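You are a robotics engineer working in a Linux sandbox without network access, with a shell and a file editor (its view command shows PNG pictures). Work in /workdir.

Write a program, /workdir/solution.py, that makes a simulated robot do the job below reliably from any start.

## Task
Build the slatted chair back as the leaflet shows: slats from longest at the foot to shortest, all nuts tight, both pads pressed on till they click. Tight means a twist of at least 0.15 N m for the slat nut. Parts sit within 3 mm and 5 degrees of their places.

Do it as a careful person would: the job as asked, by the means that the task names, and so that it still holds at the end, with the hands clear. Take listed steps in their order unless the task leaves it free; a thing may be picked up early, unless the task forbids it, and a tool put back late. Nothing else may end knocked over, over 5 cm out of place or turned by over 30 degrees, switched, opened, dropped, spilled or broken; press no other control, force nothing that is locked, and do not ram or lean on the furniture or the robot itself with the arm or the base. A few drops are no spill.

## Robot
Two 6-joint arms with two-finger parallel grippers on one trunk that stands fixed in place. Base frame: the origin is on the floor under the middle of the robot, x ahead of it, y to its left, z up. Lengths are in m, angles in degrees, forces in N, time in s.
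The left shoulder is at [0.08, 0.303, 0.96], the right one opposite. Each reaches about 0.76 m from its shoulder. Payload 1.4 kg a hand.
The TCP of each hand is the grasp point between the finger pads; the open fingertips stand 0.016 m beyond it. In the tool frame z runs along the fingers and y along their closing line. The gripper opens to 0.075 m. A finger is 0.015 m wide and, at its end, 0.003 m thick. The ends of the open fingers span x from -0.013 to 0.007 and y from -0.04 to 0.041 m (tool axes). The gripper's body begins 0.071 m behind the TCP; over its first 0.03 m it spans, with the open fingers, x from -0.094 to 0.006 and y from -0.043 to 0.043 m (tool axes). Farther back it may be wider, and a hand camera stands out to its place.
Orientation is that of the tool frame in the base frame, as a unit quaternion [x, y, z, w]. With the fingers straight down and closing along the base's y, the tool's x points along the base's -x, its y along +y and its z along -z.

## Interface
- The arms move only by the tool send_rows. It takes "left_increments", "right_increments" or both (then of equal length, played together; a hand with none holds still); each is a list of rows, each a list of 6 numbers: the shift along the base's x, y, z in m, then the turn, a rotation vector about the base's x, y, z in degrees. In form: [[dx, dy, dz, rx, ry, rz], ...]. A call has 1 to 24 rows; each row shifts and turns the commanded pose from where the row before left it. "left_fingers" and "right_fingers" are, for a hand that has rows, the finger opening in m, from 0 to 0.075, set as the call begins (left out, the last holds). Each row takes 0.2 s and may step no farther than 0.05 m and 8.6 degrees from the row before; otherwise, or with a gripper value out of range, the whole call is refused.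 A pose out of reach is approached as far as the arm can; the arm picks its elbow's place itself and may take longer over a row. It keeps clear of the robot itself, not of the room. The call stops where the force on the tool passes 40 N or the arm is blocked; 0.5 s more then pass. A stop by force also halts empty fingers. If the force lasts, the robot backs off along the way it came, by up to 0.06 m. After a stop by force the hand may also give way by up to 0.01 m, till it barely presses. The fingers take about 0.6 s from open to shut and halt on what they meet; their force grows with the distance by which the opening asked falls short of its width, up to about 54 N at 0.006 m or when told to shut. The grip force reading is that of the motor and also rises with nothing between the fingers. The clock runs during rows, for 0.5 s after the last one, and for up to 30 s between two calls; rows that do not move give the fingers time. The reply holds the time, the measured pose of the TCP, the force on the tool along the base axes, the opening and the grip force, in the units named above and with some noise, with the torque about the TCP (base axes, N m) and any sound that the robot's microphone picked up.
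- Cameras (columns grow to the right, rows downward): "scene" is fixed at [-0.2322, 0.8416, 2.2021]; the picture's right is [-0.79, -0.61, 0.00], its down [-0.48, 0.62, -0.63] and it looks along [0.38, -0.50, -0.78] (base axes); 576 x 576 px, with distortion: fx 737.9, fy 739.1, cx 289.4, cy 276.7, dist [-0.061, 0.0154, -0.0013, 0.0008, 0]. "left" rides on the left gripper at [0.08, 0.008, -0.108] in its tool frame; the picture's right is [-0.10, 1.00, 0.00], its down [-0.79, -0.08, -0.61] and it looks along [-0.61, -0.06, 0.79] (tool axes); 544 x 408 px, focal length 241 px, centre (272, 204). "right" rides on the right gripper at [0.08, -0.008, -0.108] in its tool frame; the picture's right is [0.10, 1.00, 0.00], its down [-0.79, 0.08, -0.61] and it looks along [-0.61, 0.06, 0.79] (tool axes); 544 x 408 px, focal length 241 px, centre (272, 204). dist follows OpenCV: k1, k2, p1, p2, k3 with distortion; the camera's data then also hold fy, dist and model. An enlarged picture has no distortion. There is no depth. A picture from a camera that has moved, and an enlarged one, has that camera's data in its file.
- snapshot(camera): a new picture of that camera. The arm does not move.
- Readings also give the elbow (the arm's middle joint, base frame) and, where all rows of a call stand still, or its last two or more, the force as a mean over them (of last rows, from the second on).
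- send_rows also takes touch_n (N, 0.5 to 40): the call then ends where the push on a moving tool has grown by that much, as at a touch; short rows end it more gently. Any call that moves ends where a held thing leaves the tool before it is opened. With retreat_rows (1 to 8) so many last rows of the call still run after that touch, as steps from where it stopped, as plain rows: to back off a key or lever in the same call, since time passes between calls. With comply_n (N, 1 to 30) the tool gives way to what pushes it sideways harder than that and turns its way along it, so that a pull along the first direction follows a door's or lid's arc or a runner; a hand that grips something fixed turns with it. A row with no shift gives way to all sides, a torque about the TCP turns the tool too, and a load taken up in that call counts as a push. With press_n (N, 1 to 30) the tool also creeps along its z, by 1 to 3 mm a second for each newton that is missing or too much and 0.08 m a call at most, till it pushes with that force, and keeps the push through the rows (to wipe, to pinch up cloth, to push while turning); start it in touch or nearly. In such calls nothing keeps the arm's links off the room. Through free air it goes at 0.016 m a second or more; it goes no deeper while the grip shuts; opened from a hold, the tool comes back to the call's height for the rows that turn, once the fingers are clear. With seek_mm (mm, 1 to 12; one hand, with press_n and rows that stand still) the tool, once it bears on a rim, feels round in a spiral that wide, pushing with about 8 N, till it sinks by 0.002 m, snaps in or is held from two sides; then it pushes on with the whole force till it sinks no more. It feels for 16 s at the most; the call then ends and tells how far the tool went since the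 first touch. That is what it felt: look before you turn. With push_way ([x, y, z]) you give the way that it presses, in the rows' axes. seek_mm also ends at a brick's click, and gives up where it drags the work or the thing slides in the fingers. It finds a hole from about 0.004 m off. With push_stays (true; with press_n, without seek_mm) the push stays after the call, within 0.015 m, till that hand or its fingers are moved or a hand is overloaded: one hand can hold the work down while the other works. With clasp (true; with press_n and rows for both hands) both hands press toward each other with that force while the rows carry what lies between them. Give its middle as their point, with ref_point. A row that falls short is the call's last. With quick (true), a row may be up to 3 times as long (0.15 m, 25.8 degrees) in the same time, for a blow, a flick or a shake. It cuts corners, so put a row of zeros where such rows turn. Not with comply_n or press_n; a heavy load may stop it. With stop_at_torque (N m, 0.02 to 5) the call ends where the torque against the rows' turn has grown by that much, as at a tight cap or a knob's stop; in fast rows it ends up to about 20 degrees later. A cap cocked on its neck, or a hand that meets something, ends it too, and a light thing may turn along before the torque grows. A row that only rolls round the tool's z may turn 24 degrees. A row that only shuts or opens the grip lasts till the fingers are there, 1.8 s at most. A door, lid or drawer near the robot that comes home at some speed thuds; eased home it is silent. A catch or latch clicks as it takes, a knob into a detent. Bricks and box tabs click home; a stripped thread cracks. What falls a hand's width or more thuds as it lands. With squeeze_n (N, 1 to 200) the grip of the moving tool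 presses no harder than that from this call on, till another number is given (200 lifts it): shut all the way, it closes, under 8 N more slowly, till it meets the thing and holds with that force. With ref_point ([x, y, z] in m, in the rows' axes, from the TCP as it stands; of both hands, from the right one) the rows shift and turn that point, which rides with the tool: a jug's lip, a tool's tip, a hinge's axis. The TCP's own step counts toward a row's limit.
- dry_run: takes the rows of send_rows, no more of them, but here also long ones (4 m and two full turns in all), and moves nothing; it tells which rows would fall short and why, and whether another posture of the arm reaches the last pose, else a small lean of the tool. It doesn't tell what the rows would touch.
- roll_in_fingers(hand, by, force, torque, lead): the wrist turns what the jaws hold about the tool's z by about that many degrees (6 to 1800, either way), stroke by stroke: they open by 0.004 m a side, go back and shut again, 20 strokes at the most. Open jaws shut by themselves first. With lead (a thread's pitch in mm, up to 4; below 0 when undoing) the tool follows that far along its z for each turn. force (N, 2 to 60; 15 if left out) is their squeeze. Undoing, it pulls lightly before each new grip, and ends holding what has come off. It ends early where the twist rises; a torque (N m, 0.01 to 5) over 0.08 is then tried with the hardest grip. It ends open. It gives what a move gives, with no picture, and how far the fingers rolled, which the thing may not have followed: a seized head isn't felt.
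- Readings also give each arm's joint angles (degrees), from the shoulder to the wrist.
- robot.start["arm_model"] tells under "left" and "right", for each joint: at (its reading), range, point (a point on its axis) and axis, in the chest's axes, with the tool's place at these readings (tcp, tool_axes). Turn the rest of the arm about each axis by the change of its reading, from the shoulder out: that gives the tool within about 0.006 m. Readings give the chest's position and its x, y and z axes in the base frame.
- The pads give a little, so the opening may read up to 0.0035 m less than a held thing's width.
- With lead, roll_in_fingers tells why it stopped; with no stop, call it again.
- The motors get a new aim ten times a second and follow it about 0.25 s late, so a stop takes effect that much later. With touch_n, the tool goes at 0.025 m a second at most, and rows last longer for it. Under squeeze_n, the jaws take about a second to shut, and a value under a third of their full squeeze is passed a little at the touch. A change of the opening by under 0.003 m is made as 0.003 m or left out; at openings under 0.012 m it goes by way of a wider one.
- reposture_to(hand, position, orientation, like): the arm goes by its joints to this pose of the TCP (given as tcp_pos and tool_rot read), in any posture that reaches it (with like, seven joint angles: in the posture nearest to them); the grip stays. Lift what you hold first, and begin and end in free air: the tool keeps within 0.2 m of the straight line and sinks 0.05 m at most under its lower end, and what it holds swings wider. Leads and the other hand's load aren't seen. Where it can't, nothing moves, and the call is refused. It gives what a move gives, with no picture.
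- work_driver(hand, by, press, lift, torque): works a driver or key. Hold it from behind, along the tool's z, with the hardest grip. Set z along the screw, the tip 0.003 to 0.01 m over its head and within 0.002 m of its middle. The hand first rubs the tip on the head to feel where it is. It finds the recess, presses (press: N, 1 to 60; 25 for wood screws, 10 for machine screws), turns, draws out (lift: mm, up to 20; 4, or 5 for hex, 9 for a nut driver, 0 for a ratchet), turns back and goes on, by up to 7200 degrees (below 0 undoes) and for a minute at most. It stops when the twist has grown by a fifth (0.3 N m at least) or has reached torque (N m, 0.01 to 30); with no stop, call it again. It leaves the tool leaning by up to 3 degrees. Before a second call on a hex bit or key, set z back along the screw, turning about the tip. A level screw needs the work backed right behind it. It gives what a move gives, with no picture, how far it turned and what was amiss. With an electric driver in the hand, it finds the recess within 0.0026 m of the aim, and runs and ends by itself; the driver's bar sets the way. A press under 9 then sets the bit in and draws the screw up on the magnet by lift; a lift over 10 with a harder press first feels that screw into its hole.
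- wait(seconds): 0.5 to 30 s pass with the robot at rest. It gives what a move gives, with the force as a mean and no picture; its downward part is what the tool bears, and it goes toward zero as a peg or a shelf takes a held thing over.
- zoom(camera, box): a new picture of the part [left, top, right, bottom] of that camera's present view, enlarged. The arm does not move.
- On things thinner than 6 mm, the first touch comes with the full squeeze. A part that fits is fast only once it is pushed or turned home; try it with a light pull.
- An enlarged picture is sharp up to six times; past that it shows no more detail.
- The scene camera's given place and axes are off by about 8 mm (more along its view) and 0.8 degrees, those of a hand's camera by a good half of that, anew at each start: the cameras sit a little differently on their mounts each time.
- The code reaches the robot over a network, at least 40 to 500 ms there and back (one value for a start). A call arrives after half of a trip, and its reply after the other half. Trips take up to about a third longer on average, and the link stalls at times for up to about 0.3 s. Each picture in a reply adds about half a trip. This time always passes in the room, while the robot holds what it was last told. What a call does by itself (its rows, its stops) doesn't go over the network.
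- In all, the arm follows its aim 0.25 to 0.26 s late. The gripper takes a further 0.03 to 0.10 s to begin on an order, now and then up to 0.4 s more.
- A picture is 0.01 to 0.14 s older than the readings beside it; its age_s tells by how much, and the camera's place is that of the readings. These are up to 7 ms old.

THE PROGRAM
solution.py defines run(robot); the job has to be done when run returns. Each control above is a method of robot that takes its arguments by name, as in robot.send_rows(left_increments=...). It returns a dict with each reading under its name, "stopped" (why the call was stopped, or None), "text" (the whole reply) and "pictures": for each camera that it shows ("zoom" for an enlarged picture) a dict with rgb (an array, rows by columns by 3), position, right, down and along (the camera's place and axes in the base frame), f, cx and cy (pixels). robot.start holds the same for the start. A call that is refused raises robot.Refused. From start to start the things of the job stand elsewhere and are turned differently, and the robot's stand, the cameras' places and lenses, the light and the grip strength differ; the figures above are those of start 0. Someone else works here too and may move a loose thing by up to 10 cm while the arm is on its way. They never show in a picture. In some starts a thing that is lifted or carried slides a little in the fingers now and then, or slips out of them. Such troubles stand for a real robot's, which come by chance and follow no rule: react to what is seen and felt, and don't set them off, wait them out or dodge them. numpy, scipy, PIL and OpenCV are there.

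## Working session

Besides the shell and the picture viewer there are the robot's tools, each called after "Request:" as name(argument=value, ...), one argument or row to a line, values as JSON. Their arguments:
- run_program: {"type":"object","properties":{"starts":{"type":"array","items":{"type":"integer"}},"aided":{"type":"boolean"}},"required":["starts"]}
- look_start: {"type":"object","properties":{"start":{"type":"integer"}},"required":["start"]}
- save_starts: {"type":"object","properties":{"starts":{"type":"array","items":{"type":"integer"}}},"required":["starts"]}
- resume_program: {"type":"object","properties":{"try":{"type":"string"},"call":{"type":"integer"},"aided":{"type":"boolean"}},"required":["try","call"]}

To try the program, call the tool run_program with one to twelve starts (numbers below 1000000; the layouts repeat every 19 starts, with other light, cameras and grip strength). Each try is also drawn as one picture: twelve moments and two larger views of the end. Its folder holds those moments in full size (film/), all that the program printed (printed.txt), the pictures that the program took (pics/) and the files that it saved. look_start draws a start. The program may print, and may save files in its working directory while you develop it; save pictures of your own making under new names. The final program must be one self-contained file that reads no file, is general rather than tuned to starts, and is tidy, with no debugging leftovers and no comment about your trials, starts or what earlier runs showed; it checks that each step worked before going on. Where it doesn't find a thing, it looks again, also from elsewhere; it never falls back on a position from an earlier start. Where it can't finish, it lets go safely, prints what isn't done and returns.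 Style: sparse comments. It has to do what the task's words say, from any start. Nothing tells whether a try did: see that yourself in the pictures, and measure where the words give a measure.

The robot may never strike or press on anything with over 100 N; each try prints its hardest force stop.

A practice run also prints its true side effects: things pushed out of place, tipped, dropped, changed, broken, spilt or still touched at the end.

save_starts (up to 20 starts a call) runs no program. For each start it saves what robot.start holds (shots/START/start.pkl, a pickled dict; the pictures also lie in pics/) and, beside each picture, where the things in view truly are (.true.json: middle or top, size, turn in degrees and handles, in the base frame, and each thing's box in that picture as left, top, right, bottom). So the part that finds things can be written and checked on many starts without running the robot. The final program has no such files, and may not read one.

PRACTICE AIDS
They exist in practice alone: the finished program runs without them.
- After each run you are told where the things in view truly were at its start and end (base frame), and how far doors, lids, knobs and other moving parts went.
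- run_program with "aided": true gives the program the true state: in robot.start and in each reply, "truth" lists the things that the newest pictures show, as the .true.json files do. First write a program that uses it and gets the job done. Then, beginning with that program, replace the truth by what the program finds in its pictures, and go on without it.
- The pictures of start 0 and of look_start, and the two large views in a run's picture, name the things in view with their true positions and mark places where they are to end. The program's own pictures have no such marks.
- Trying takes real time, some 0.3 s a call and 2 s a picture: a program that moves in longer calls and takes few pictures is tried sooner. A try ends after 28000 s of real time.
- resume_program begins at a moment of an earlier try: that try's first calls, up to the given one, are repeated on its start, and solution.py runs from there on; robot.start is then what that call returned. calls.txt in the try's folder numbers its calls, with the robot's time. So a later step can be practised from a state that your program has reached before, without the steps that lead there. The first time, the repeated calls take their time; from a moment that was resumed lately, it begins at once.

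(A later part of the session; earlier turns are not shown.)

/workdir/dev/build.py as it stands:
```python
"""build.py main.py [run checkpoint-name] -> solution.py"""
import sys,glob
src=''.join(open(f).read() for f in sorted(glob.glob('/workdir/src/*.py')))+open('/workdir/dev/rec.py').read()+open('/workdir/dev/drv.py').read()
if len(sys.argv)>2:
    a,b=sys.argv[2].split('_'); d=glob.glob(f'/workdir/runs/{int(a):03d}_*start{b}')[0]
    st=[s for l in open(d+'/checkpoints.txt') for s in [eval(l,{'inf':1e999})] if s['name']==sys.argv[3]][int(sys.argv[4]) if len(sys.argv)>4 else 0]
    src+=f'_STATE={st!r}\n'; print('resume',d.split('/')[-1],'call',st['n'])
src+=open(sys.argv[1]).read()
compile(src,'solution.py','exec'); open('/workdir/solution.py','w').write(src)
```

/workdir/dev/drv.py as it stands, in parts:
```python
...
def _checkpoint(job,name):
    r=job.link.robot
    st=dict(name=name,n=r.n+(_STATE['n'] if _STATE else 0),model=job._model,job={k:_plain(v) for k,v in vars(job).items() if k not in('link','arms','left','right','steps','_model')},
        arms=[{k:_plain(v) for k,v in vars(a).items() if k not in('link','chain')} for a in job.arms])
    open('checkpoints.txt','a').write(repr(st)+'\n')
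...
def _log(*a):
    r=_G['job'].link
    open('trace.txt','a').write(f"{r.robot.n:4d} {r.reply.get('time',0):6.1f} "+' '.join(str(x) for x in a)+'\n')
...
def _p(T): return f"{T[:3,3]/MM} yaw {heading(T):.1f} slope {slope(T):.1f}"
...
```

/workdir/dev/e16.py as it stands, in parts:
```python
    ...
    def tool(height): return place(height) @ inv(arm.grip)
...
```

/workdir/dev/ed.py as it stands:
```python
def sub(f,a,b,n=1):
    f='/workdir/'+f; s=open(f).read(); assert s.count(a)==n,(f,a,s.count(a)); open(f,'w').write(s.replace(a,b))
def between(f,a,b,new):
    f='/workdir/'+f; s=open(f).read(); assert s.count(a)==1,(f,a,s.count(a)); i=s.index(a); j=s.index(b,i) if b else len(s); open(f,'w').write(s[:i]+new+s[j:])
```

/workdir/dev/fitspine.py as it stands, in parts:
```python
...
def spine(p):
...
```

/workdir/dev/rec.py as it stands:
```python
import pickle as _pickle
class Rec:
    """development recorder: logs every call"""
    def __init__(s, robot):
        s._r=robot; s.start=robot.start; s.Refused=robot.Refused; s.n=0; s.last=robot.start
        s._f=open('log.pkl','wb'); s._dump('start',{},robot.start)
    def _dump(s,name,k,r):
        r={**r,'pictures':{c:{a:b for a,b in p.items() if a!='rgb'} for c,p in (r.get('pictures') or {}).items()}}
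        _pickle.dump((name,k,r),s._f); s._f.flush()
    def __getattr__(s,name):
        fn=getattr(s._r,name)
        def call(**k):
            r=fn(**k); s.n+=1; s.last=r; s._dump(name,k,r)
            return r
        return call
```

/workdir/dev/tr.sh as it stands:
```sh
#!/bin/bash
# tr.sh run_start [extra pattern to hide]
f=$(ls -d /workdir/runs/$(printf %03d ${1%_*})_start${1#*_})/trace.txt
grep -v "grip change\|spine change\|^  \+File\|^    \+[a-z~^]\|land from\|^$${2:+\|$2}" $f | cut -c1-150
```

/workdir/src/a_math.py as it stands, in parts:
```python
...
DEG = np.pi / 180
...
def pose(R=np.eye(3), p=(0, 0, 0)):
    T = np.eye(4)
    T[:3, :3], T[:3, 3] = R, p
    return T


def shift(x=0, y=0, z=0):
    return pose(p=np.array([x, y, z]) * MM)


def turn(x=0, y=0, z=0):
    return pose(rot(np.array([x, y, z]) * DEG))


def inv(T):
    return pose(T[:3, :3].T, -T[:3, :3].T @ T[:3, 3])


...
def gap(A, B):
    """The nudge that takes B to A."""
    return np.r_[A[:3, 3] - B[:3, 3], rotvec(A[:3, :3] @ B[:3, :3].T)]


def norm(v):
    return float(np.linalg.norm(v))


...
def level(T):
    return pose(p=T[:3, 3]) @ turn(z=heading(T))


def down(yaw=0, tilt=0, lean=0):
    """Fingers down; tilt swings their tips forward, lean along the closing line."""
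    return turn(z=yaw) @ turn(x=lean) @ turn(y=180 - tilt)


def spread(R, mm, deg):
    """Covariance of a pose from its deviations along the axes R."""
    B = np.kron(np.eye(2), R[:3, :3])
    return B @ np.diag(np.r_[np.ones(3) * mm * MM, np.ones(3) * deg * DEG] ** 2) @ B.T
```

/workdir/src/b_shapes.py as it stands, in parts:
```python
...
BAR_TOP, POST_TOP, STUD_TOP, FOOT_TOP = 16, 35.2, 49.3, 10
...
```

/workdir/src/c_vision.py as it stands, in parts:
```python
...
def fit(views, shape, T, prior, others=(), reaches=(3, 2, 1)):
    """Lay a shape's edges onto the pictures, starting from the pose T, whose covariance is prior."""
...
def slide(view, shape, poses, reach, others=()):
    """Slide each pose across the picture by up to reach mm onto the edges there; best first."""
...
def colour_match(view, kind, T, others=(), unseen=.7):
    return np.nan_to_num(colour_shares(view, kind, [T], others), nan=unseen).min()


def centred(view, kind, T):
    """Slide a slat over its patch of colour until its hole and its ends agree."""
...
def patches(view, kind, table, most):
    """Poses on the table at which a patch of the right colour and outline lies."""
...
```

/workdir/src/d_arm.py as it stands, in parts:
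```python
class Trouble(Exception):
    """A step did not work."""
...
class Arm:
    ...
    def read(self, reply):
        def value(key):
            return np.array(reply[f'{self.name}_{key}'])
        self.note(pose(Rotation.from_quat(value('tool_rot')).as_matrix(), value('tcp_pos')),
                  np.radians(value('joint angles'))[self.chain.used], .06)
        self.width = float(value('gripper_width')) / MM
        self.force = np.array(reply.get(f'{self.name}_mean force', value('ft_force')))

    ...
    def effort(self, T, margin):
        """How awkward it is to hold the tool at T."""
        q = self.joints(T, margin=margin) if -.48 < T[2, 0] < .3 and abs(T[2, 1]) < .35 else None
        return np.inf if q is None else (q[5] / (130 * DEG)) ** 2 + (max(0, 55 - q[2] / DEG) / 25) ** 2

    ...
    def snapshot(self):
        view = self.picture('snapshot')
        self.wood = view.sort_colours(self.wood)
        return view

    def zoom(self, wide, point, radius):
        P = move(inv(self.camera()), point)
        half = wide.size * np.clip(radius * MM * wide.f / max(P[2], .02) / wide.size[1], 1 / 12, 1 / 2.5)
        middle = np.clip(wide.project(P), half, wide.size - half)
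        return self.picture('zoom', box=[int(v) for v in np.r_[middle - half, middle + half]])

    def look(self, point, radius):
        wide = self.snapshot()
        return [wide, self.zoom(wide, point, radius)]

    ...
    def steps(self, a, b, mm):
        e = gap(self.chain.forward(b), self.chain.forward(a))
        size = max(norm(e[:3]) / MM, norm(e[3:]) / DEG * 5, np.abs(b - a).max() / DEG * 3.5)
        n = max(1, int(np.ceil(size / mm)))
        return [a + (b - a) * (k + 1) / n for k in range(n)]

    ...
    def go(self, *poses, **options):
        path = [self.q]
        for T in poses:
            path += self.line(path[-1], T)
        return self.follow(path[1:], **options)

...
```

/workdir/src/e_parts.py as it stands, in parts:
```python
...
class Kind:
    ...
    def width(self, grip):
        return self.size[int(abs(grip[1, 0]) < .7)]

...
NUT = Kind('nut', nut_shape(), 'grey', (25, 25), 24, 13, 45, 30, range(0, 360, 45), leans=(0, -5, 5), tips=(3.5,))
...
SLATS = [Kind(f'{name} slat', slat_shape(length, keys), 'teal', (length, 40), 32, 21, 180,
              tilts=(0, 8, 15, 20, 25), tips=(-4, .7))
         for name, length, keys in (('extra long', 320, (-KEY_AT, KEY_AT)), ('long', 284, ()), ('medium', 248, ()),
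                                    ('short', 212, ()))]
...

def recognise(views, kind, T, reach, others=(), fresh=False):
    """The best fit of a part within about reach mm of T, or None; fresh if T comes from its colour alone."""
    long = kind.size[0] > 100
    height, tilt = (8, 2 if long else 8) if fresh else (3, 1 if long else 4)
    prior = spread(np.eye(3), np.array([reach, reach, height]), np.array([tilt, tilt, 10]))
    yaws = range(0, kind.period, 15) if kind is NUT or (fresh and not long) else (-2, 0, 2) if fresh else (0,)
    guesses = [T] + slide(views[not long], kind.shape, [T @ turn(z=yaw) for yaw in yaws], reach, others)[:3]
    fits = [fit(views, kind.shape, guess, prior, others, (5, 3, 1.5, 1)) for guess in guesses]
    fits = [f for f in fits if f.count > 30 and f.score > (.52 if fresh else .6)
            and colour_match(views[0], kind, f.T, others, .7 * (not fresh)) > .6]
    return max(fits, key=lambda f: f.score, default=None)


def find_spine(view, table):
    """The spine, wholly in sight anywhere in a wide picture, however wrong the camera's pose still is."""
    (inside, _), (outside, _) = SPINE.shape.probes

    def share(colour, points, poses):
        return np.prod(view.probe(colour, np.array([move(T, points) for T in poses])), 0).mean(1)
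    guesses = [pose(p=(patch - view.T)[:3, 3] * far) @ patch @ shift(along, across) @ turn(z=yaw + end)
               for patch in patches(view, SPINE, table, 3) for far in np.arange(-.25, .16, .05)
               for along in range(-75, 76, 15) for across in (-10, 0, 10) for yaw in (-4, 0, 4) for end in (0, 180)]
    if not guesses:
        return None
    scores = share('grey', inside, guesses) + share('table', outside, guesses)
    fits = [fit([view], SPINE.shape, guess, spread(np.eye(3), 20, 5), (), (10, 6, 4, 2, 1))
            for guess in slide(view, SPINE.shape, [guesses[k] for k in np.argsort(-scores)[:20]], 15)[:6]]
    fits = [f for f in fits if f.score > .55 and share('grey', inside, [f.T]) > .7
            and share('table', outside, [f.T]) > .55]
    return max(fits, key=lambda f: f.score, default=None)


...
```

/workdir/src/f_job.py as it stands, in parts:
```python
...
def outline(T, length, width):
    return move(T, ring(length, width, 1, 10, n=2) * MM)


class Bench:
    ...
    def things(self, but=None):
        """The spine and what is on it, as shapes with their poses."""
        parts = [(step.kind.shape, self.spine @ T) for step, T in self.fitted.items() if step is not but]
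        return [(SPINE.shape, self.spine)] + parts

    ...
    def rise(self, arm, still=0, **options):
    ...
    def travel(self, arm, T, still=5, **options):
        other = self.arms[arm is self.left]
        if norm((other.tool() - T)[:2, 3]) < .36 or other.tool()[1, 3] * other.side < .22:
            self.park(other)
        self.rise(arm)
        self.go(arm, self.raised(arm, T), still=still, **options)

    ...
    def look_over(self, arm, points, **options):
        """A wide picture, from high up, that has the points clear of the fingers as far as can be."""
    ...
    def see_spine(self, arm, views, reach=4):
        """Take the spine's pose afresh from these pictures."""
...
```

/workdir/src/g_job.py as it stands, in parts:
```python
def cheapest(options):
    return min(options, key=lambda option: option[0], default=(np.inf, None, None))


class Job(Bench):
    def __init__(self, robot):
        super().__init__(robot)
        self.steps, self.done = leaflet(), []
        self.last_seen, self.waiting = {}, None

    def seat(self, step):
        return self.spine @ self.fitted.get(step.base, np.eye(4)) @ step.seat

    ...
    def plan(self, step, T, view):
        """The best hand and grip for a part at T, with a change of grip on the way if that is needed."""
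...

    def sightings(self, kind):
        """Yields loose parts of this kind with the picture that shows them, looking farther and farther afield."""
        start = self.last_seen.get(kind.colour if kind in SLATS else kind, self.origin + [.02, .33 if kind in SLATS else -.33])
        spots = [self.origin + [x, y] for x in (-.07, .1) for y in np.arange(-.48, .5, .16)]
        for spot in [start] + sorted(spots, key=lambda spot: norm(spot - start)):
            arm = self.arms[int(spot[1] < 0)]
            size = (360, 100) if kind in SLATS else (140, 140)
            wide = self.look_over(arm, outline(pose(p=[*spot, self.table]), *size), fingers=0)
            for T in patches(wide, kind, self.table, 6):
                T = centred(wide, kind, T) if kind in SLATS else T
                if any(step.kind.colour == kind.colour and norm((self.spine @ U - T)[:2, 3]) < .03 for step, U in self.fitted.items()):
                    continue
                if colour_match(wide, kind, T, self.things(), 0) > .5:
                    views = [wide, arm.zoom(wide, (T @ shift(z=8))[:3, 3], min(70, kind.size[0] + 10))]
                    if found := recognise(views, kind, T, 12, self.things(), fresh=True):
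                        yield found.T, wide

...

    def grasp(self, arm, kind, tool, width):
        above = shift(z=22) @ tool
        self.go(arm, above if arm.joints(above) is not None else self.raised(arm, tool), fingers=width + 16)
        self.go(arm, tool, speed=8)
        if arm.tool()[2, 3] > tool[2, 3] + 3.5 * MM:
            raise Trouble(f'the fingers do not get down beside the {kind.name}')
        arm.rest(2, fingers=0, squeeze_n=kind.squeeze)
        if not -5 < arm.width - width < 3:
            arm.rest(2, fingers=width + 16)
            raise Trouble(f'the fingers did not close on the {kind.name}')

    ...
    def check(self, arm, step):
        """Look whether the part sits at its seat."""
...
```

```bash
cd /workdir; dev/tr.sh 27_12 | cut -c1-200; python3 dev/rp.py 27_12 1-7 1 2
```

```text
   4  925.0 recognise pad 0.76 n 186 [ 521.34 -343.67  747.08] yaw 88.4 slope 6.4 moved [11.34 -3.67 -6.47 -5.84 -4.04 88.35]
   4  925.0 plan [ 521.34 -343.67  747.08] yaw 88.4 slope 6.4 cost 4.8 ('right', 'tool yaw -92 tilt 1 lean -3')
   7  931.5 recognise pad none at [ 521.34 -343.67  747.08] yaw 88.4 slope 6.4 best 0.55
   7  931.5 TROUBLE in pick : the pad is not where it was
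   7  931.5 Traceback (most recent call last):
<run_path>.Trouble: the pad is not where it was

FAILED Trouble('the pad is not where it was')
```

View /workdir/tmp/a.png

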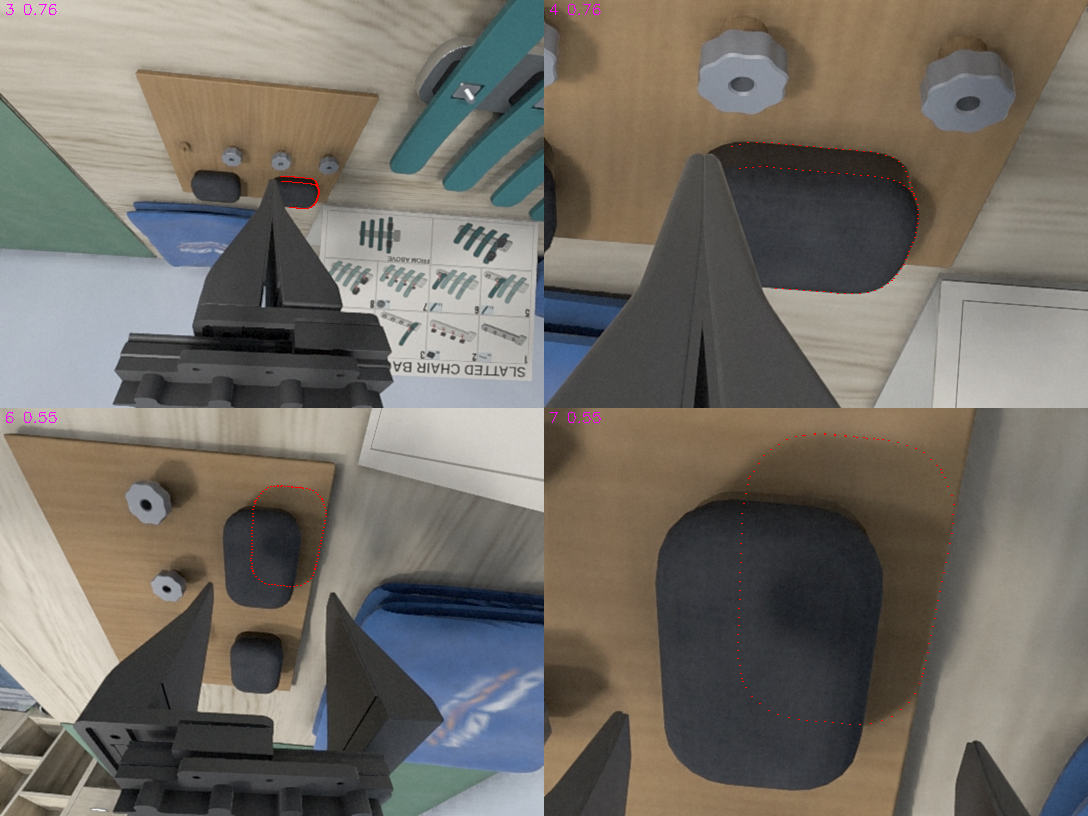

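```bash
cd /workdir; python3 - <<'E'
exec(open('/workdir/dev/ed.py').read())
between('src/e_parts.py','def recognise(','def find_spine','''def recognise(views, kind, T, reach, others=(), fresh=False):
    """The best fit of a part within about reach mm of T, or None; fresh if T comes from its colour alone."""
    long = kind.size[0] > 100
    height, tilt = (8, 2 if long else 8) if fresh else (4, 1 if long else 4)
    prior = spread(np.eye(3), np.array([reach, reach, height]), np.array([tilt, tilt, 10]))
    yaws = range(0, kind.period, 15) if kind is NUT or (fresh and not long) else (-2, 0, 2) if fresh else (0,)
    guesses = [T] + slide(views[not long], kind.shape, [T @ turn(z=yaw) for yaw in yaws], reach, others)[:3]
    fits = [fit(views, kind.shape, guess, prior, others, (5, 3, 1.5, 1)) for guess in guesses]
    fits = [f for f in fits if f.count > 30 and f.score > (.52 if fresh else .6)
            and colour_match(views[0], kind, f.T, others, .7 * (not fresh)) > .6]
    if not fits:
        return None
    best = max(fits, key=lambda f: f.score)
    ray = (best.T - views[0].T)[:3, 3]
    flat = pose(p=ray / ray[2] * (T - best.T)[2, 3]) @ level(best.T)
    flat = fit(views, kind.shape, flat, spread(np.eye(3), np.array([reach, reach, 3]), np.array([.4, .4, 10])), others)
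    return flat if flat.score > best.score - .025 else best


''')
between('src/g_job.py','    def sightings(','    def grasp(','''    def parts_in(self, arm, wide, kind):
        """Yields the loose parts of this kind in a wide picture that has just been taken."""
        taken = [self.spine @ T for step, T in self.fitted.items() if step.kind.colour == kind.colour] + self.shunned
        for T in patches(wide, kind, self.table, 6):
            T = centred(wide, kind, T) if kind in SLATS else T
            if all(norm((T - U)[:2, 3]) > .025 for U in taken) and colour_match(wide, kind, T, self.things(), 0) > .5:
                views = [wide, arm.zoom(wide, (T @ shift(z=8))[:3, 3], min(70, kind.size[0] + 10))]
                if found := recognise(views, kind, T, 12, self.things(), fresh=True):
                    yield found.T

    def sightings(self, kind):
        """Yields loose parts of this kind with the picture that shows them, looking farther and farther afield."""
        if self.waiting is not None:
            rest, self.waiting = self.waiting, None
            yield self.spine @ rest, None
        family = 'slat' if kind in SLATS else kind.name
        start = self.last_seen.get(family, self.origin + [.02, .33 if kind in SLATS else -.33])
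        spots = [self.origin + [x, y] for x in (-.07, .1) for y in np.arange(-.48, .5, .16)]
        for spot in [start] + sorted(spots, key=lambda spot: norm(spot - start)):
            arm, size = self.arms[int(spot[1] < 0)], (360, 100) if kind in SLATS else (140, 140)
            wide = self.look_over(arm, outline(pose(p=[*spot, self.table]), *size), fingers=0)
            for T in self.parts_in(arm, wide, kind):
                self.last_seen[family] = T[:2, 3]
                yield T, wide

    def pick(self, step):
        kind = step.kind
        for T, view in self.sightings(kind):
            cost, arm, before, *_ = self.plan(step, T, view)
            if cost < np.inf:
                break
        else:
            self.shunned.clear()
            raise Trouble(f'no {kind.name} is to be seen within reach')
        for _ in range(4):
            self.travel(arm, T @ inv(before), fingers=kind.width(before) + 16)
            looker, views = arm, arm.look((T @ shift(z=8))[:3, 3], min(55, kind.size[0] + 5))
            found = recognise(views, kind, T, 8, self.things())
            parts = [found.T] if found else list(self.parts_in(arm, views[0], kind))
            if not parts:
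                self.shunned.append(T)
                raise Trouble(f'the {kind.name} is not where it was')
            T = min(parts, key=lambda part: norm((part - T)[:2, 3]))
            cost, arm, before, *after = self.plan(step, T, views[0])
            if cost == np.inf:
                self.shunned.append(T)
                raise Trouble(f'there is no way to take the {kind.name}')
            if found and arm is looker and norm(gap(T @ inv(before), arm.tool())[3:]) < 30 * DEG:
                break
        else:
            self.travel(arm, T @ inv(before), fingers=kind.width(before) + 16)
        self.grasp(arm, kind, T @ inv(before), kind.width(before))
        arm.held, arm.grip = kind, after[0]
        return arm

''')
sub('src/g_job.py','self.last_seen, self.waiting = {}, None','self.last_seen, self.waiting, self.shunned = {}, None, []')
E
python3 dev/build.py dev/e16.py 26_12 "pad 1"
```

```text
resume 026_start12 call 564
```

Request:
resume_program(
  try="026_start12",
  call=564,
  aided=true,
)

```text
start 12: the program ran to its end; ended at 989 s after 49 calls; force stops 0; side effects: none; picture: runs/028_start12/film.png
truly, at the start (base frame, m): backrest spine middle [0.395, -0.072, 0.764], turned -90.0 degrees; rubber buffer middle [0.312, -0.371, 0.746], turned 12.0 degrees; extra long slat middle [0.395, 0.163, 0.778], turned -90.0 degrees; rubber buffer middle [0.346, -0.312, 0.746], turned 100.0 degrees; long slat middle [0.395, 0.373, 0.774], turned -90.0 degrees; rubber buffer middle [0.352, -0.433, 0.752], turned 17.0 degrees; medium slat middle [0.395, 0.303, 0.772], turned -90.0 degrees; rubber buffer middle [0.395, -0.503, 0.755], turned -90.0 degrees; short slat middle [0.395, 0.233, 0.769], turned -90.0 degrees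; slat nut middle [0.458, -0.311, 0.762], turned -90.0 degrees; slat nut middle [0.458, -0.375, 0.762], turned -90.0 degrees; slat nut middle [0.458, -0.439, 0.762], turned -90.0 degrees; slat nut middle [0.458, -0.503, 0.762], turned -90.0 degrees; lumbar pad middle [0.532, -0.347, 0.763], turned 0.0 degrees; lumbar pad middle [0.532, -0.467, 0.763], turned 0.0 degrees; slat board middle [0.395, 0.268, 0.753], turned -90.0 degrees
truly, at the end (base frame, m): backrest spine middle [0.337, -0.071, 0.764], turned -91.0 degrees; rubber buffer middle [0.335, -0.143, 0.762], turned 89.0 degrees; extra long slat middle [0.338, 0.017, 0.785], turned -93.0 degrees; rubber buffer middle [0.338, 0.017, 0.762], turned 89.0 degrees; long slat middle [0.337, -0.063, 0.781], turned -90.0 degrees; rubber buffer middle [0.334, -0.222, 0.762], turned 89.0 degrees; medium slat middle [0.336, -0.143, 0.779], turned -91.0 degrees; rubber buffer middle [0.336, -0.063, 0.762], turned -91.0 degrees; short slat middle [0.334, -0.223, 0.776], turned -91.0 degrees; slat nut middle [0.458, -0.311, 0.762], turned -90.0 degrees; slat nut middle [0.458, -0.375, 0.762], turned -90.0 degrees; slat nut middle [0.338, 0.017, 0.783], turned -1.0 degrees; lumbar pad middle [0.413, 0.013, 0.803], turned 86.0 degrees; slat board middle [0.395, 0.268, 0.753], turned -90.0 degrees; backrest leaflet middle [0.686, -0.071, 0.873], turned -90.0 degrees; buffer board middle [0.47, -0.407, 0.751], turned -90.0 degrees
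FAILED Trouble('the pad does not sit well')
```

```bash
cd /workdir; grep -v "^  \+File\|^    \+[a-z~^]\|^$" runs/028_start12/trace.txt | cut -c1-200; grep -n "zoom" runs/028_start12/calls.txt | tail -8 | tr '\n' ' '
```

```text
   4  924.9 recognise pad 0.76 n 180 [ 520.99 -344.35  747.43] yaw 88.5 slope 6.3 moved [10.99 -4.35 -6.12 -5.78 -3.92 88.44]
   4  924.9 plan [ 520.99 -344.35  747.43] yaw 88.5 slope 6.3 cost 4.8 ('right', 'tool yaw 88 tilt 9 lean -0')
   7  930.9 recognise pad none at [ 520.99 -344.35  747.43] yaw 88.5 slope 6.3 best 0.50
   8  930.9 recognise pad 0.83 n 246 [ 506.92 -351.04  757.89] yaw 89.5 slope 0.3 moved [ 0.92 -3.04  4.34 -0.23  0.14 -0.45]
   9  930.9 recognise pad 0.63 n 72 [ 256.38 -151.91  754.05] yaw 177.3 slope 0.1 moved [  2.38  10.09   0.5    0.13  -0.02 177.31]
   9  930.9 plan [ 506.92 -351.04  757.89] yaw 89.5 slope 0.3 cost 1.0 ('right', 'tool yaw -90 tilt 0 lean -0')
  13  941.4 recognise pad 0.82 n 234 [ 508.73 -350.02  760.28] yaw 89.4 slope 0.1 moved [ 1.81  1.03  2.39  0.23 -0.25 -0.16]
  13  941.4 plan [ 508.73 -350.02  760.28] yaw 89.4 slope 0.1 cost 1.0 ('right', 'tool yaw -91 tilt -0 lean 0')
  16  947.8 grasp right miss [ 0.   -1.46  0.27 -0.73 -0.21  0.03] width 50.7
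  19  949.8 grip change [ 2.69  0.01  2.89 -0.07  0.53 -0.94] score 0.84
  22  954.4 grip change [ 0.03 -0.    0.03 -0.03  0.06  0.02] score 0.83
  22  954.4 spine change [ 2.24  0.43  0.15 -0.32 -0.03 -0.25] score 0.82 n 157
  22  954.4 sight: part at [-5.12  1.71  9.89  0.12  0.9 ]
  27  960.5 grip change [-0.01  0.02  0.01  0.   -0.08 -0.08] score 0.84
  27  960.5 spine change [-0.35  1.44 -0.23  0.07 -0.12  0.29] score 0.80 n 144
  27  960.5 sight: part at [ 1.51 -1.59  5.31 -0.13 -0.78]
  27  960.5 [('backr', [0.337, -0.071, 0.764], -91.0), ('extra', [0.338, 0.017, 0.785], -93.0), ('lumba', [0.416, 0.011, 0.815], 86.0)]
  27  960.5 land from [ 1.51 -1.59  5.31  0.27 -0.51 -0.36]
  34  968.4 landed    [-0.67 -0.53 -2.89  0.89  0.01 -0.35] pulses 6 [ 0.72  0.08 -0.26]
  34  968.4 [('backr', [0.337, -0.071, 0.764], -91.0), ('extra', [0.338, 0.017, 0.785], -94.0), ('lumba', [0.413, 0.012, 0.806], 86.0)]
  35  970.5 pushed: miss [-0.46 -0.47 -0.32  0.2   0.35 -0.22] force [-2.89 -1.95  0.28]
  35  970.5 -6 [] [('backr', [0.337, -0.071, 0.764], -91.0), ('extra', [0.338, 0.017, 0.785], -94.0), ('lumba', [0.413, 0.012, 0.803], 86.0)]
  36  972.3 pushed: miss [-0.4  -0.09  2.38  0.24  0.3  -0.18] force [0.71 0.88 3.1 ]
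  36  972.3 -10 [] [('backr', [0.337, -0.071, 0.764], -91.0), ('extra', [0.338, 0.017, 0.785], -94.0), ('lumba', [0.414, 0.012, 0.802], 86.0)]
  38  972.3 grip change [-0.01 -0.01  0.02  0.03 -0.05  0.02] score 0.84
  38  972.3 spine change [-0.05  0.19 -0.14 -0.12 -0.08  0.07] score 0.79 n 157
  38  972.3 sight: part at [-1.44 -0.39 -5.67  2.97 -0.52]
  39  974.8 pushed: miss [-0.75  0.06  7.93 -0.02 -0.3  -0.01] force [-3.17 -3.05  2.76]
  39  974.8 -14 [] [('backr', [0.337, -0.071, 0.764], -91.0), ('extra', [0.338, 0.017, 0.785], -93.0), ('lumba', [0.414, 0.012, 0.802], 87.0)]
  40  977.2 pushed: miss [-0.4   0.13 10.81  0.64  0.14 -0.01] force [0.23 0.03 7.1 ]
  40  977.2 -18 [] [('backr', [0.337, -0.071, 0.764], -91.0), ('extra', [0.338, 0.017, 0.785], -93.0), ('lumba', [0.414, 0.012, 0.801], 87.0)]
  41  979.7 pushed: miss [-0.48 -0.2  14.2   0.73  0.    0.04] force [-1.91 -1.47  7.35]
  41  979.7 -22 [] [('backr', [0.337, -0.071, 0.764], -91.0), ('extra', [0.338, 0.017, 0.785], -93.0), ('lumba', [0.414, 0.012, 0.801], 87.0)]
  42  982.5 pushed: miss [-0.86  0.35 17.79  0.71  0.03 -0.23] force [ 0.33 -0.24  8.92]
  42  982.5 -26 [] [('backr', [0.337, -0.071, 0.764], -91.0), ('extra', [0.338, 0.017, 0.785], -93.0), ('lumba', [0.414, 0.012, 0.801], 86.0)]
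  44  982.5 grip change [ 0.    0.   -0.02 -0.03  0.05  0.  ] score 0.84
  44  982.5 spine change [ 0.09 -0.16 -0.78 -0.1   0.1   0.05] score 0.80 n 163
  44  982.5 sight: part at [-2.06 -0.13 -5.76  6.01 -1.05]
  45  984.6 pushed: miss [-1.61 -0.05  6.06  0.43 -0.32 -0.48] force [-3.81 -2.08  2.11]
  47  988.2 [('backr', [0.337, -0.071, 0.764], -91.0), ('extra', [0.338, 0.017, 0.785], -93.0), ('lumba', [0.413, 0.013, 0.803], 86.0)]
  49  988.2 spine change [-0.76  0.68  2.98  0.29  0.02 -0.11] score 0.76 n 211
  49  988.2 recognise pad 0.80 n 215 [388.68  11.99 797.62] yaw -4.1 slope 0.3 moved [-1.99  0.06  6.36 -0.12 -2.12 -0.48]
  49  988.2 TROUBLE in check : the pad does not sit well
  49  988.2 Traceback (most recent call last):
<run_path>.Trouble: the pad does not sit well
573:573 932.7 s zoom 577:577 941.7 s zoom 583:583 950.1 s zoom 586:586 954.7 s zoom 591:591 960.8 s zoom 602:602 972.6 s zoom 608:608 982.8 s zoom 613:613 988.5 s zoom 
```

```bash
cd /workdir; cat > dev/e17.py <<'E'
def _extra(r): return [l[:90] for l in r['text'].split('\n') if not l.startswith(('left','chest','right','time'))]
def _pad(r): return [(t['name'][:5],t['centre'],t['yaw']) for t in r.get('truth',[]) if ('pad' in t['name'] and t['centre'][1]>-.25) or 'spine' in t['name'] or 'extra' in t['name']]
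def touching(arm,point):
    opts=[(arm.effort(T,2)+arm.effort(shift(z=-45)@T,0)+abs(yaw)/45+(tilt/10)**2,T) for yaw in range(-40,41,10) for tilt in (0,5,10) for T in [pose(p=point)@down(yaw,tilt)@shift(z=-16)]]
    c,T=cheapest(opts); _log('touch',arm.name,c,_p(T@turn(y=180))); return T
@_guard
def run(job):
    step=job.steps[12]; job.fitted[step]=inv(job.spine)@job.seat(step)@shift(z=4)
    side=np.sign((inv(job.spine)@job.seat(step))[1,3])
    H=touching(job.right,(job.spine@shift(111.5,-16*side,BAR_TOP))[:3,3])
    job.travel(job.right,H,fingers=0); job.see_spine(job.right,[job.right.snapshot()])
    H=touching(job.right,(job.spine@shift(111.5,-16*side,BAR_TOP))[:3,3])
    job.go(job.right,shift(z=14)@H); job.go(job.right,shift(z=-3)@H,speed=5,free=False)
    for d in (15,28): job.go(job.right,shift(z=-d)@H,speed=6,free=False); _log(d,_extra(job.link.reply),_pad(job.link.reply))
    arm=job.left
    P=touching(arm,(job.seat(step)@shift(z=33))[:3,3])
    job.go(arm,shift(z=25)@P,fingers=0,still=4); job.see_spine(arm,[arm.snapshot()]); _checkpoint(job,'press')
    P=touching(arm,(job.seat(step)@shift(z=33))[:3,3])
    job.go(arm,shift(z=10)@P)
    for d in range(3,70,5):
        job.go(arm,shift(z=-d)@P,speed=4,free=False); r=job.link.reply; _log(d,_extra(r),job.right.force,_pad(r))
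        if 'click' in r['text'] or arm.force[2]>35: break
    job.go(arm,shift(z=10)@P,speed=10,free=False); job.go(job.right,shift(z=5)@H,speed=10,free=False); job.rise(job.right); job.rise(arm,fingers=70,still=4)
    _log(_pad(job.link.reply)); del job.fitted[step]; _checkpoint(job,'pressed'); job.check(arm,step)
E
python3 dev/build.py dev/e17.py 28_12 "released"
```

```text
resume 028_start12 call 611
```

Request:
resume_program(
  try="028_start12",
  call=611,
  aided=true,
)

```text
start 12: the program ran to its end; ended at 1062 s after 30 calls; force stops 0; side effects: none; picture: runs/029_start12/film.png
truly, at the start (base frame, m): backrest spine middle [0.395, -0.072, 0.764], turned -90.0 degrees; rubber buffer middle [0.312, -0.371, 0.746], turned 12.0 degrees; extra long slat middle [0.395, 0.163, 0.778], turned -90.0 degrees; rubber buffer middle [0.346, -0.312, 0.746], turned 100.0 degrees; long slat middle [0.395, 0.373, 0.774], turned -90.0 degrees; rubber buffer middle [0.352, -0.433, 0.752], turned 17.0 degrees; medium slat middle [0.395, 0.303, 0.772], turned -90.0 degrees; rubber buffer middle [0.395, -0.503, 0.755], turned -90.0 degrees; short slat middle [0.395, 0.233, 0.769], turned -90.0 degrees; slat nut middle [0.458, -0.311, 0.762], turned -90.0 degrees; slat nut middle [0.458, -0.375, 0.762], turned -90.0 degrees; slat nut middle [0.458, -0.439, 0.762], turned -90.0 degrees; slat nut middle [0.458, -0.503, 0.762], turned -90.0 degrees; lumbar pad middle [0.532, -0.347, 0.763], turned 0.0 degrees; lumbar pad middle [0.532, -0.467, 0.763], turned 0.0 degrees; slat board middle [0.395, 0.268, 0.753], turned -90.0 degrees
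truly, at the end (base frame, m): backrest spine middle [0.337, -0.071, 0.764], turned -91.0 degrees; rubber buffer middle [0.335, -0.143, 0.762], turned 89.0 degrees; extra long slat middle [0.338, 0.017, 0.785], turned -93.0 degrees; rubber buffer middle [0.337, 0.017, 0.762], turned 89.0 degrees; long slat middle [0.337, -0.063, 0.781], turned -90.0 degrees; rubber buffer middle [0.334, -0.222, 0.762], turned 89.0 degrees; medium slat middle [0.336, -0.143, 0.779], turned -91.0 degrees; rubber buffer middle [0.336, -0.063, 0.762], turned -91.0 degrees; short slat middle [0.334, -0.223, 0.776], turned -91.0 degrees; slat nut middle [0.458, -0.311, 0.762], turned -90.0 degrees; slat nut middle [0.458, -0.375, 0.762], turned -90.0 degrees; slat nut middle [0.458, -0.439, 0.762], turned -90.0 degrees; slat nut middle [0.338, 0.017, 0.783], turned -1.0 degrees; lumbar pad middle [0.413, 0.013, 0.802], turned 88.0 degrees; lumbar pad middle [0.532, -0.467, 0.763], turned 0.0 degrees; backrest leaflet middle [0.686, -0.071, 0.873], turned -90.0 degrees
FAILED Trouble('the pad does not sit well')
```

```bash
cd /workdir; grep -v "^  \+File\|^    \+[a-z~^]\|^$" runs/029_start12/trace.txt | sed "s/('backr', //; s/('extra', //; s/('lumba', //" | cut -c1-200; ls runs/029_start12/film
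```

```text
   0  988.2 touch right 0.07056069862317423 [ 295.13 -183.44  776.5 ] yaw 0.0 slope 0.0
   3  993.2 spine change [-1.66 -1.78  1.91  0.15  0.52 -0.39] score 0.74 n 372
   3  993.2 touch right 0.06930470060180989 [ 292.86 -185.14  778.29] yaw 0.0 slope 0.0
   5  997.3 pushed: miss [-1.18 -1.75  5.28 -0.3   0.38 -0.21] force [ 0.26 -1.06  6.86]
   6  999.3 pushed: miss [-1.29 -1.53 16.03 -0.32  0.44 -0.2 ] force [-0.52 -1.9  16.89]
   6  999.3 15 [] [[0.337, -0.071, 0.764], -91.0), [0.338, 0.017, 0.785], -94.0), [0.413, 0.012, 0.804], 88.0)]
   7 1001.8 pushed: miss [-1.14 -1.3  28.19 -0.41  0.66 -0.18] force [-0.48 -2.42 26.66]
   7 1001.8 28 [] [[0.337, -0.071, 0.764], -91.0), [0.338, 0.017, 0.785], -94.0), [0.413, 0.012, 0.804], 88.0)]
   7 1001.8 touch left 0.1734897849558127 [392.19   9.16 838.27] yaw 0.0 slope 0.0
  10 1008.9 spine change [ 1.14  1.51 -0.83  0.13 -0.28  0.42] score 0.77 n 214
  10 1008.9 touch left 0.17121193357318107 [392.34  11.08 838.01] yaw 0.0 slope 0.0
  12 1012.8 pushed: miss [-0.21 -1.54  4.39 -0.16 -0.03  0.39] force [-0.44  0.54  2.92]
  12 1012.8 3 [] [-0.29 -2.37 25.89] [[0.337, -0.071, 0.764], -91.0), [0.338, 0.017, 0.785], -93.0), [0.413, 0.012, 0.802], 88.0)]
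  13 1014.8 pushed: miss [-0.32 -1.66  8.38 -0.13 -0.06  0.24] force [-0.13 -0.1   4.16]
  13 1014.8 8 [] [-0.25 -2.29 26.34] [[0.337, -0.071, 0.764], -91.0), [0.338, 0.017, 0.785], -93.0), [0.413, 0.012, 0.801], 88.0)]
  14 1017.0 pushed: miss [ 0.07 -2.02 12.49 -0.21 -0.17 -0.01] force [ 1.05 -0.48  7.48]
  14 1017.0 13 [] [-0.22 -2.43 26.19] [[0.337, -0.071, 0.764], -91.0), [0.338, 0.017, 0.785], -93.0), [0.414, 0.013, 0.801], 87.0)]
  15 1019.4 pushed: miss [ 0.59 -1.77 16.71 -0.26 -0.24 -0.1 ] force [ 0.97 -0.73  9.8 ]
  15 1019.4 18 [] [-0.09 -2.26 25.72] [[0.337, -0.071, 0.764], -91.0), [0.339, 0.017, 0.785], -93.0), [0.414, 0.013, 0.8], 87.0)]
  16 1022.1 pushed: miss [ 0.94 -1.13 20.99 -0.77 -0.24  0.12] force [ 1.73 -1.11 12.51]
  16 1022.1 23 [] [-0.25 -2.45 26.37] [[0.337, -0.071, 0.764], -91.0), [0.339, 0.017, 0.785], -93.0), [0.414, 0.013, 0.8], 88.0)]
  17 1024.9 pushed: miss [ 1.18 -1.21 25.78 -0.89 -0.24  0.16] force [ 0.9   0.35 12.37]
  17 1024.9 28 [] [-0.22 -2.51 25.89] [[0.337, -0.071, 0.764], -91.0), [0.339, 0.017, 0.785], -93.0), [0.414, 0.013, 0.8], 88.0)]
  18 1027.9 pushed: miss [ 1.47 -0.91 30.02 -1.11 -0.51  0.24] force [ 1.85 -0.17 15.46]
  18 1027.9 33 [] [ 0.04 -2.53 25.93] [[0.337, -0.071, 0.764], -91.0), [0.339, 0.017, 0.785], -93.0), [0.415, 0.013, 0.8], 88.0)]
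  19 1031.2 pushed: miss [ 1.13 -1.15 34.69 -1.27 -0.6   0.25] force [-0.15  1.36 15.4 ]
  19 1031.2 38 [] [-0.55 -2.43 26.8 ] [[0.337, -0.071, 0.764], -91.0), [0.339, 0.017, 0.785], -93.0), [0.415, 0.013, 0.8], 88.0)]
  20 1034.6 pushed: miss [ 0.52 -0.9  38.78 -1.35 -0.71  0.22] force [ 1.13  0.81 17.72]
  20 1034.6 43 ['heard: snap'] [-0.02 -2.19 26.12] [[0.337, -0.071, 0.764], -91.0), [0.339, 0.017, 0.785], -93.0), [0.414, 0.013, 0.799], 88.0)]
  21 1038.4 pushed: miss [ 1.06 -1.37 43.64 -1.39 -0.71  0.22] force [-0.73  2.05 17.31]
  21 1038.4 48 [] [-0.31 -2.45 26.44] [[0.337, -0.071, 0.764], -91.0), [0.339, 0.017, 0.785], -93.0), [0.414, 0.013, 0.799], 88.0)]
  22 1042.7 pushed: miss [ 0.3  -1.62 47.96 -1.54 -0.65  0.26] force [ 0.99  1.41 21.1 ]
  22 1042.7 53 [] [ 0.04 -2.35 26.06] [[0.337, -0.071, 0.764], -91.0), [0.339, 0.017, 0.785], -93.0), [0.414, 0.013, 0.799], 88.0)]
  23 1047.1 pushed: miss [-0.65 -2.84 52.55 -1.87 -0.41  0.06] force [-1.05  2.3  20.72]
  23 1047.1 58 [] [-0.28 -2.66 26.09] [[0.337, -0.071, 0.764], -91.0), [0.339, 0.017, 0.785], -93.0), [0.414, 0.013, 0.799], 88.0)]
  24 1051.7 pushed: miss [-0.53 -2.66 57.03 -2.01 -0.38  0.15] force [-1.29  2.39 22.05]
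  24 1051.7 63 [] [-0.23 -2.01 26.25] [[0.337, -0.071, 0.764], -91.0), [0.339, 0.017, 0.785], -93.0), [0.414, 0.013, 0.799], 88.0)]
  25 1056.5 pushed: miss [-0.51 -2.83 61.55 -2.15 -0.39  0.17] force [ 0.14  1.92 25.56]
  25 1056.5 68 [] [ 0.1  -2.59 26.32] [[0.337, -0.071, 0.764], -91.0), [0.339, 0.017, 0.785], -93.0), [0.414, 0.013, 0.799], 88.0)]
  26 1058.8 pushed: miss [ 3.57  0.02  3.88 -0.41 -0.37  0.24] force [-3.29  2.62 -0.23]
  27 1060.6 pushed: miss [ 1.42  0.66  4.53  0.2  -0.19 -0.07] force [ 1.57  0.4  -0.9 ]
  28 1062.0 [[0.337, -0.071, 0.764], -91.0), [0.338, 0.017, 0.785], -93.0), [0.413, 0.013, 0.802], 88.0)]
  30 1062.0 spine change [-3.33 -2.38  0.36 -0.3  -0.2  -0.43] score 0.77 n 131
  30 1062.0 recognise pad 0.84 n 202 [385.72   8.81 795.69] yaw -2.7 slope 0.2 moved [-2.28  0.36  6.46  0.14 -2.23  1.14]
  30 1062.0 TROUBLE in check : the pad does not sit well
  30 1062.0 Traceback (most recent call last):
    _log(_pad(job.link.reply)); del job.fitted[step]; _checkpoint(job,'pressed'); job.check(arm,step)
<run_path>.Trouble: the pad does not sit well
00_916s.png
01_916s.png
02_965s.png
03_965s.png
04_965s.png
05_965s.png
06_1017s.png
07_1017s.png
08_1017s.png
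09_1017s.png
10_1062s.png
11_1062s.png
```

View /workdir/runs/029_start12/film.png

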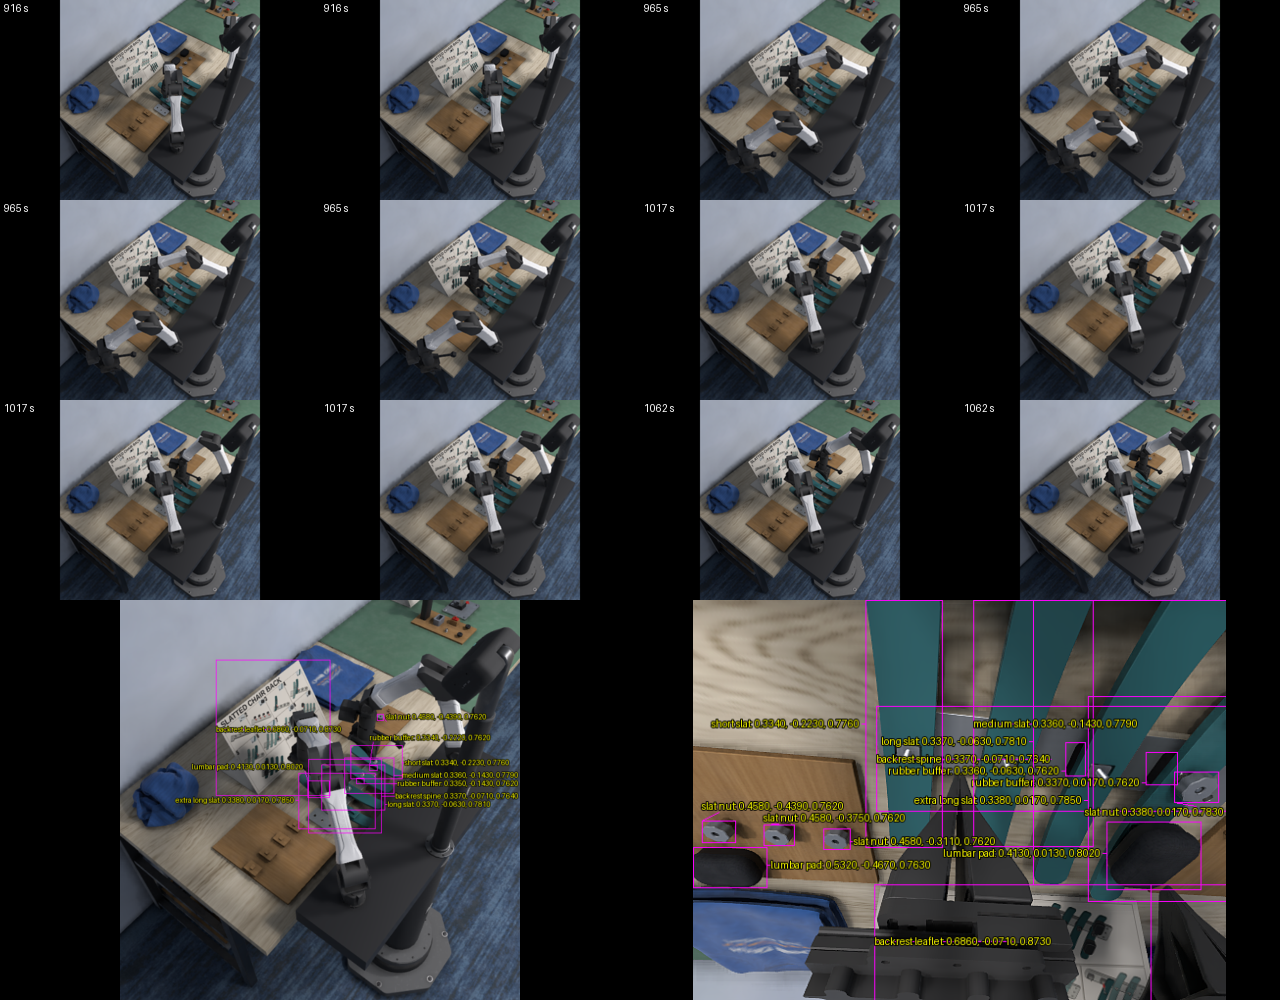

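```bash
cd /workdir
cat runs/01[3-9]*12/trace.txt runs/013_start6/trace.txt runs/020*/trace.txt | grep -A1 "grasp\|=====\|calibrated" | grep "grasp\|=====\|grip change\|calibrated" | cut -c1-190 | head -50; cat runs/01[3-9]*12/trace.txt | grep "recognise buffer" | cut -c1-100 | head -12
```

```text
  52  126.9 calibrated [370.19 -74.37 744.55] yaw -90.4 slope 0.0 [array([-3.16, -2.66,  2.37, -0.13, -1.14,  0.13]), array([-0.09,  2.2 ,  6.01,  0.62, -0.19,  0.32])]
  59  140.6 grasp right miss [ 1.43  2.69  2.23  0.4  -0.48 -0.17] width 55.9
  64  148.9 ===== buffer 1
  73  164.2 grasp right miss [-1.74 -0.62  2.37 -0.04  0.67  0.19] width 34.8
  76  166.4 grip change [-3.82  0.21  3.24  1.   -1.22  0.83] score 0.81
  91  185.5 ===== buffer 2
 101  201.7 grasp right miss [ 0.13 -1.02  2.14 -0.11  0.09 -0.4 ] width 30.9
 104  203.7 grip change [ 1.32  0.25  3.39  0.33 -1.28  0.03] score 0.80
   0  185.8 ===== buffer 2
   9  200.6 grasp right miss [ 1.06  0.6  -0.29  0.2  -0.37  0.04] width 34.6
  12  202.6 grip change [ 0.28 -0.    1.23  0.96 -0.01  0.51] score 0.84
  52  248.1 ===== buffer 3
  61  265.7 grasp right miss [-2.3   0.67  0.74  0.32  0.37 -0.12] width 34.6
  64  267.9 grip change [-1.72  0.06  1.61  1.35 -1.29  0.64] score 0.80
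  99  307.6 ===== buffer 4
 109  323.8 grasp right miss [-3.04 -0.51  0.21  0.2   0.43 -0.33] width 34.6
 112  326.0 grip change [ 1.15  0.03  1.64  1.65 -0.43  0.84] score 0.82
 136  354.1 ===== extra long slat
 152  384.0 grasp left miss [ 0.45 -0.41  0.63 -0.24  0.06  0.16] width 39.5
 155  386.3 grip change [ 1.06 -0.05  0.75 -0.54  1.    0.2 ] score 0.86
 179  417.4 ===== long slat
 191  439.5 grasp left miss [-1.1   0.03 -1.71 -0.15 -0.06  0.06] width 39.300000000000004
 194  441.7 grip change [-0.36 -0.16 -1.77 -0.23 -0.39  0.17] score 0.85
 219  471.9 ===== medium slat
 228  490.6 grasp left miss [ 0.15 -1.37  0.1  -0.15  0.08  0.06] width 39.5
 231  492.6 grip change [ 8.18 -0.22 -0.65  2.97  1.48 -0.4 ] score 0.72
   0  417.7 ===== long slat
  20  463.6 grasp left miss [ 1.14  1.72 -0.7   0.   -0.01  0.35] width 39.300000000000004
  23  465.6 grip change [ 1.7  -0.16 -0.54  0.2  -0.    0.14] score 0.83
  45  492.5 ===== medium slat
  55  512.3 grasp left miss [-1.32  0.62  0.1  -0.03 -0.09  0.22] width 39.300000000000004
  58  514.5 grip change [-0.12 -0.16  1.52  0.01  0.33 -0.1 ] score 0.84
  78  539.1 ===== short slat
  88  559.0 grasp left miss [ 0.14  0.04  1.85 -0.01 -0.26 -0.01] width 39.0
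  91  561.3 grip change [ 0.16 -0.13  1.87  0.34  0.13  0.04] score 0.83
 106  590.6 grasp right miss [ 0.94 -0.78  1.81  0.1  -0.38 -0.13] width 39.0
 109  593.1 grip change [ 0.92  0.12  1.65 -0.31 -0.12  0.03] score 0.82
  64  171.7 calibrated [478.41  31.05 746.57] yaw -90.2 slope 0.0 [array([-6.06,  0.58, 12.34, -0.19, -0.8 , -0.49]), array([-0.92, -1.22, 10.29,  0.22, -0.01, -0.18])]
  73  197.1 grasp left miss [-0.09  1.55  2.07 -0.23  0.12  0.18] width 55.800000000000004
  78  207.7 ===== buffer 1
  89  231.8 grasp right miss [-0.49  0.11  1.47 -0.09 -0.    0.  ] width 30.599999999999998
  92  234.4 grip change [-2.91  0.56  4.31  0.38 -0.78  0.04] score 0.80
   0  593.3 ===== short slat
   3  595.2 grip change [ 0.03 -0.01 -0.03 -0.04  0.07 -0.03] score 0.82
  33  634.1 grasp right miss [ 0.65 -0.82  1.43 -0.02 -0.18 -0.23] width 25.0
  36  636.2 grip change [ 2.05  0.22  0.8   0.13  1.86 -0.06] score 0.83
  67  153.9 recognise buffer 0.79 n 410 [ 322.69 -312.54  743.74] yaw 99.3 slope 1.0 moved [ 2.69 -0
  70  157.5 recognise buffer 0.82 n 382 [ 318.8  -313.52  744.88] yaw 99.6 slope 0.7 moved [-3.89 -0
  91  185.5 recognise buffer 0.83 n 202 [314.05  13.94 760.98] yaw -91.1 slope 0.2 moved [ 0.3  -0.1
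  94  190.2 recognise buffer none at [ 508.   -370.    747.55] yaw 0.0 slope 0.0 best 0.50
  95  190.2 recognise buffer 0.81 n 402 [ 370.05 -506.83  753.06] yaw 89.5 slope 0.4 moved [-1.95  5
  98  195.5 recognise buffer 0.85 n 376 [ 369.86 -507.09  755.88] yaw 89.6 slope 0.9 moved [-0.19 -0
   3  189.9 recognise buffer 0.82 n 496 [ 368.9  -505.31  755.79] yaw 89.5 slope 0.6 moved [-7.1   6
   6  194.0 recognise buffer 0.82 n 526 [ 367.66 -505.39  758.3 ] yaw 89.4 slope 0.6 moved [-1.24 -0
  52  248.1 recognise buffer 0.81 n 366 [310.29 -65.9  762.99] yaw -90.8 slope 0.3 moved [-0.74 -0.2
  55  253.4 recognise buffer 0.80 n 546 [ 286.6  -373.09  746.15] yaw 11.7 slope 0.3 moved [ 0.6   0
  58  259.2 recognise buffer 0.82 n 524 [ 285.21 -372.49  747.26] yaw 12.0 slope 0.8 moved [-1.38  0
  99  307.6 recognise buffer 0.80 n 422 [ 308.62 -146.82  763.04] yaw -91.3 slope 0.5 moved [-0.5  -
```

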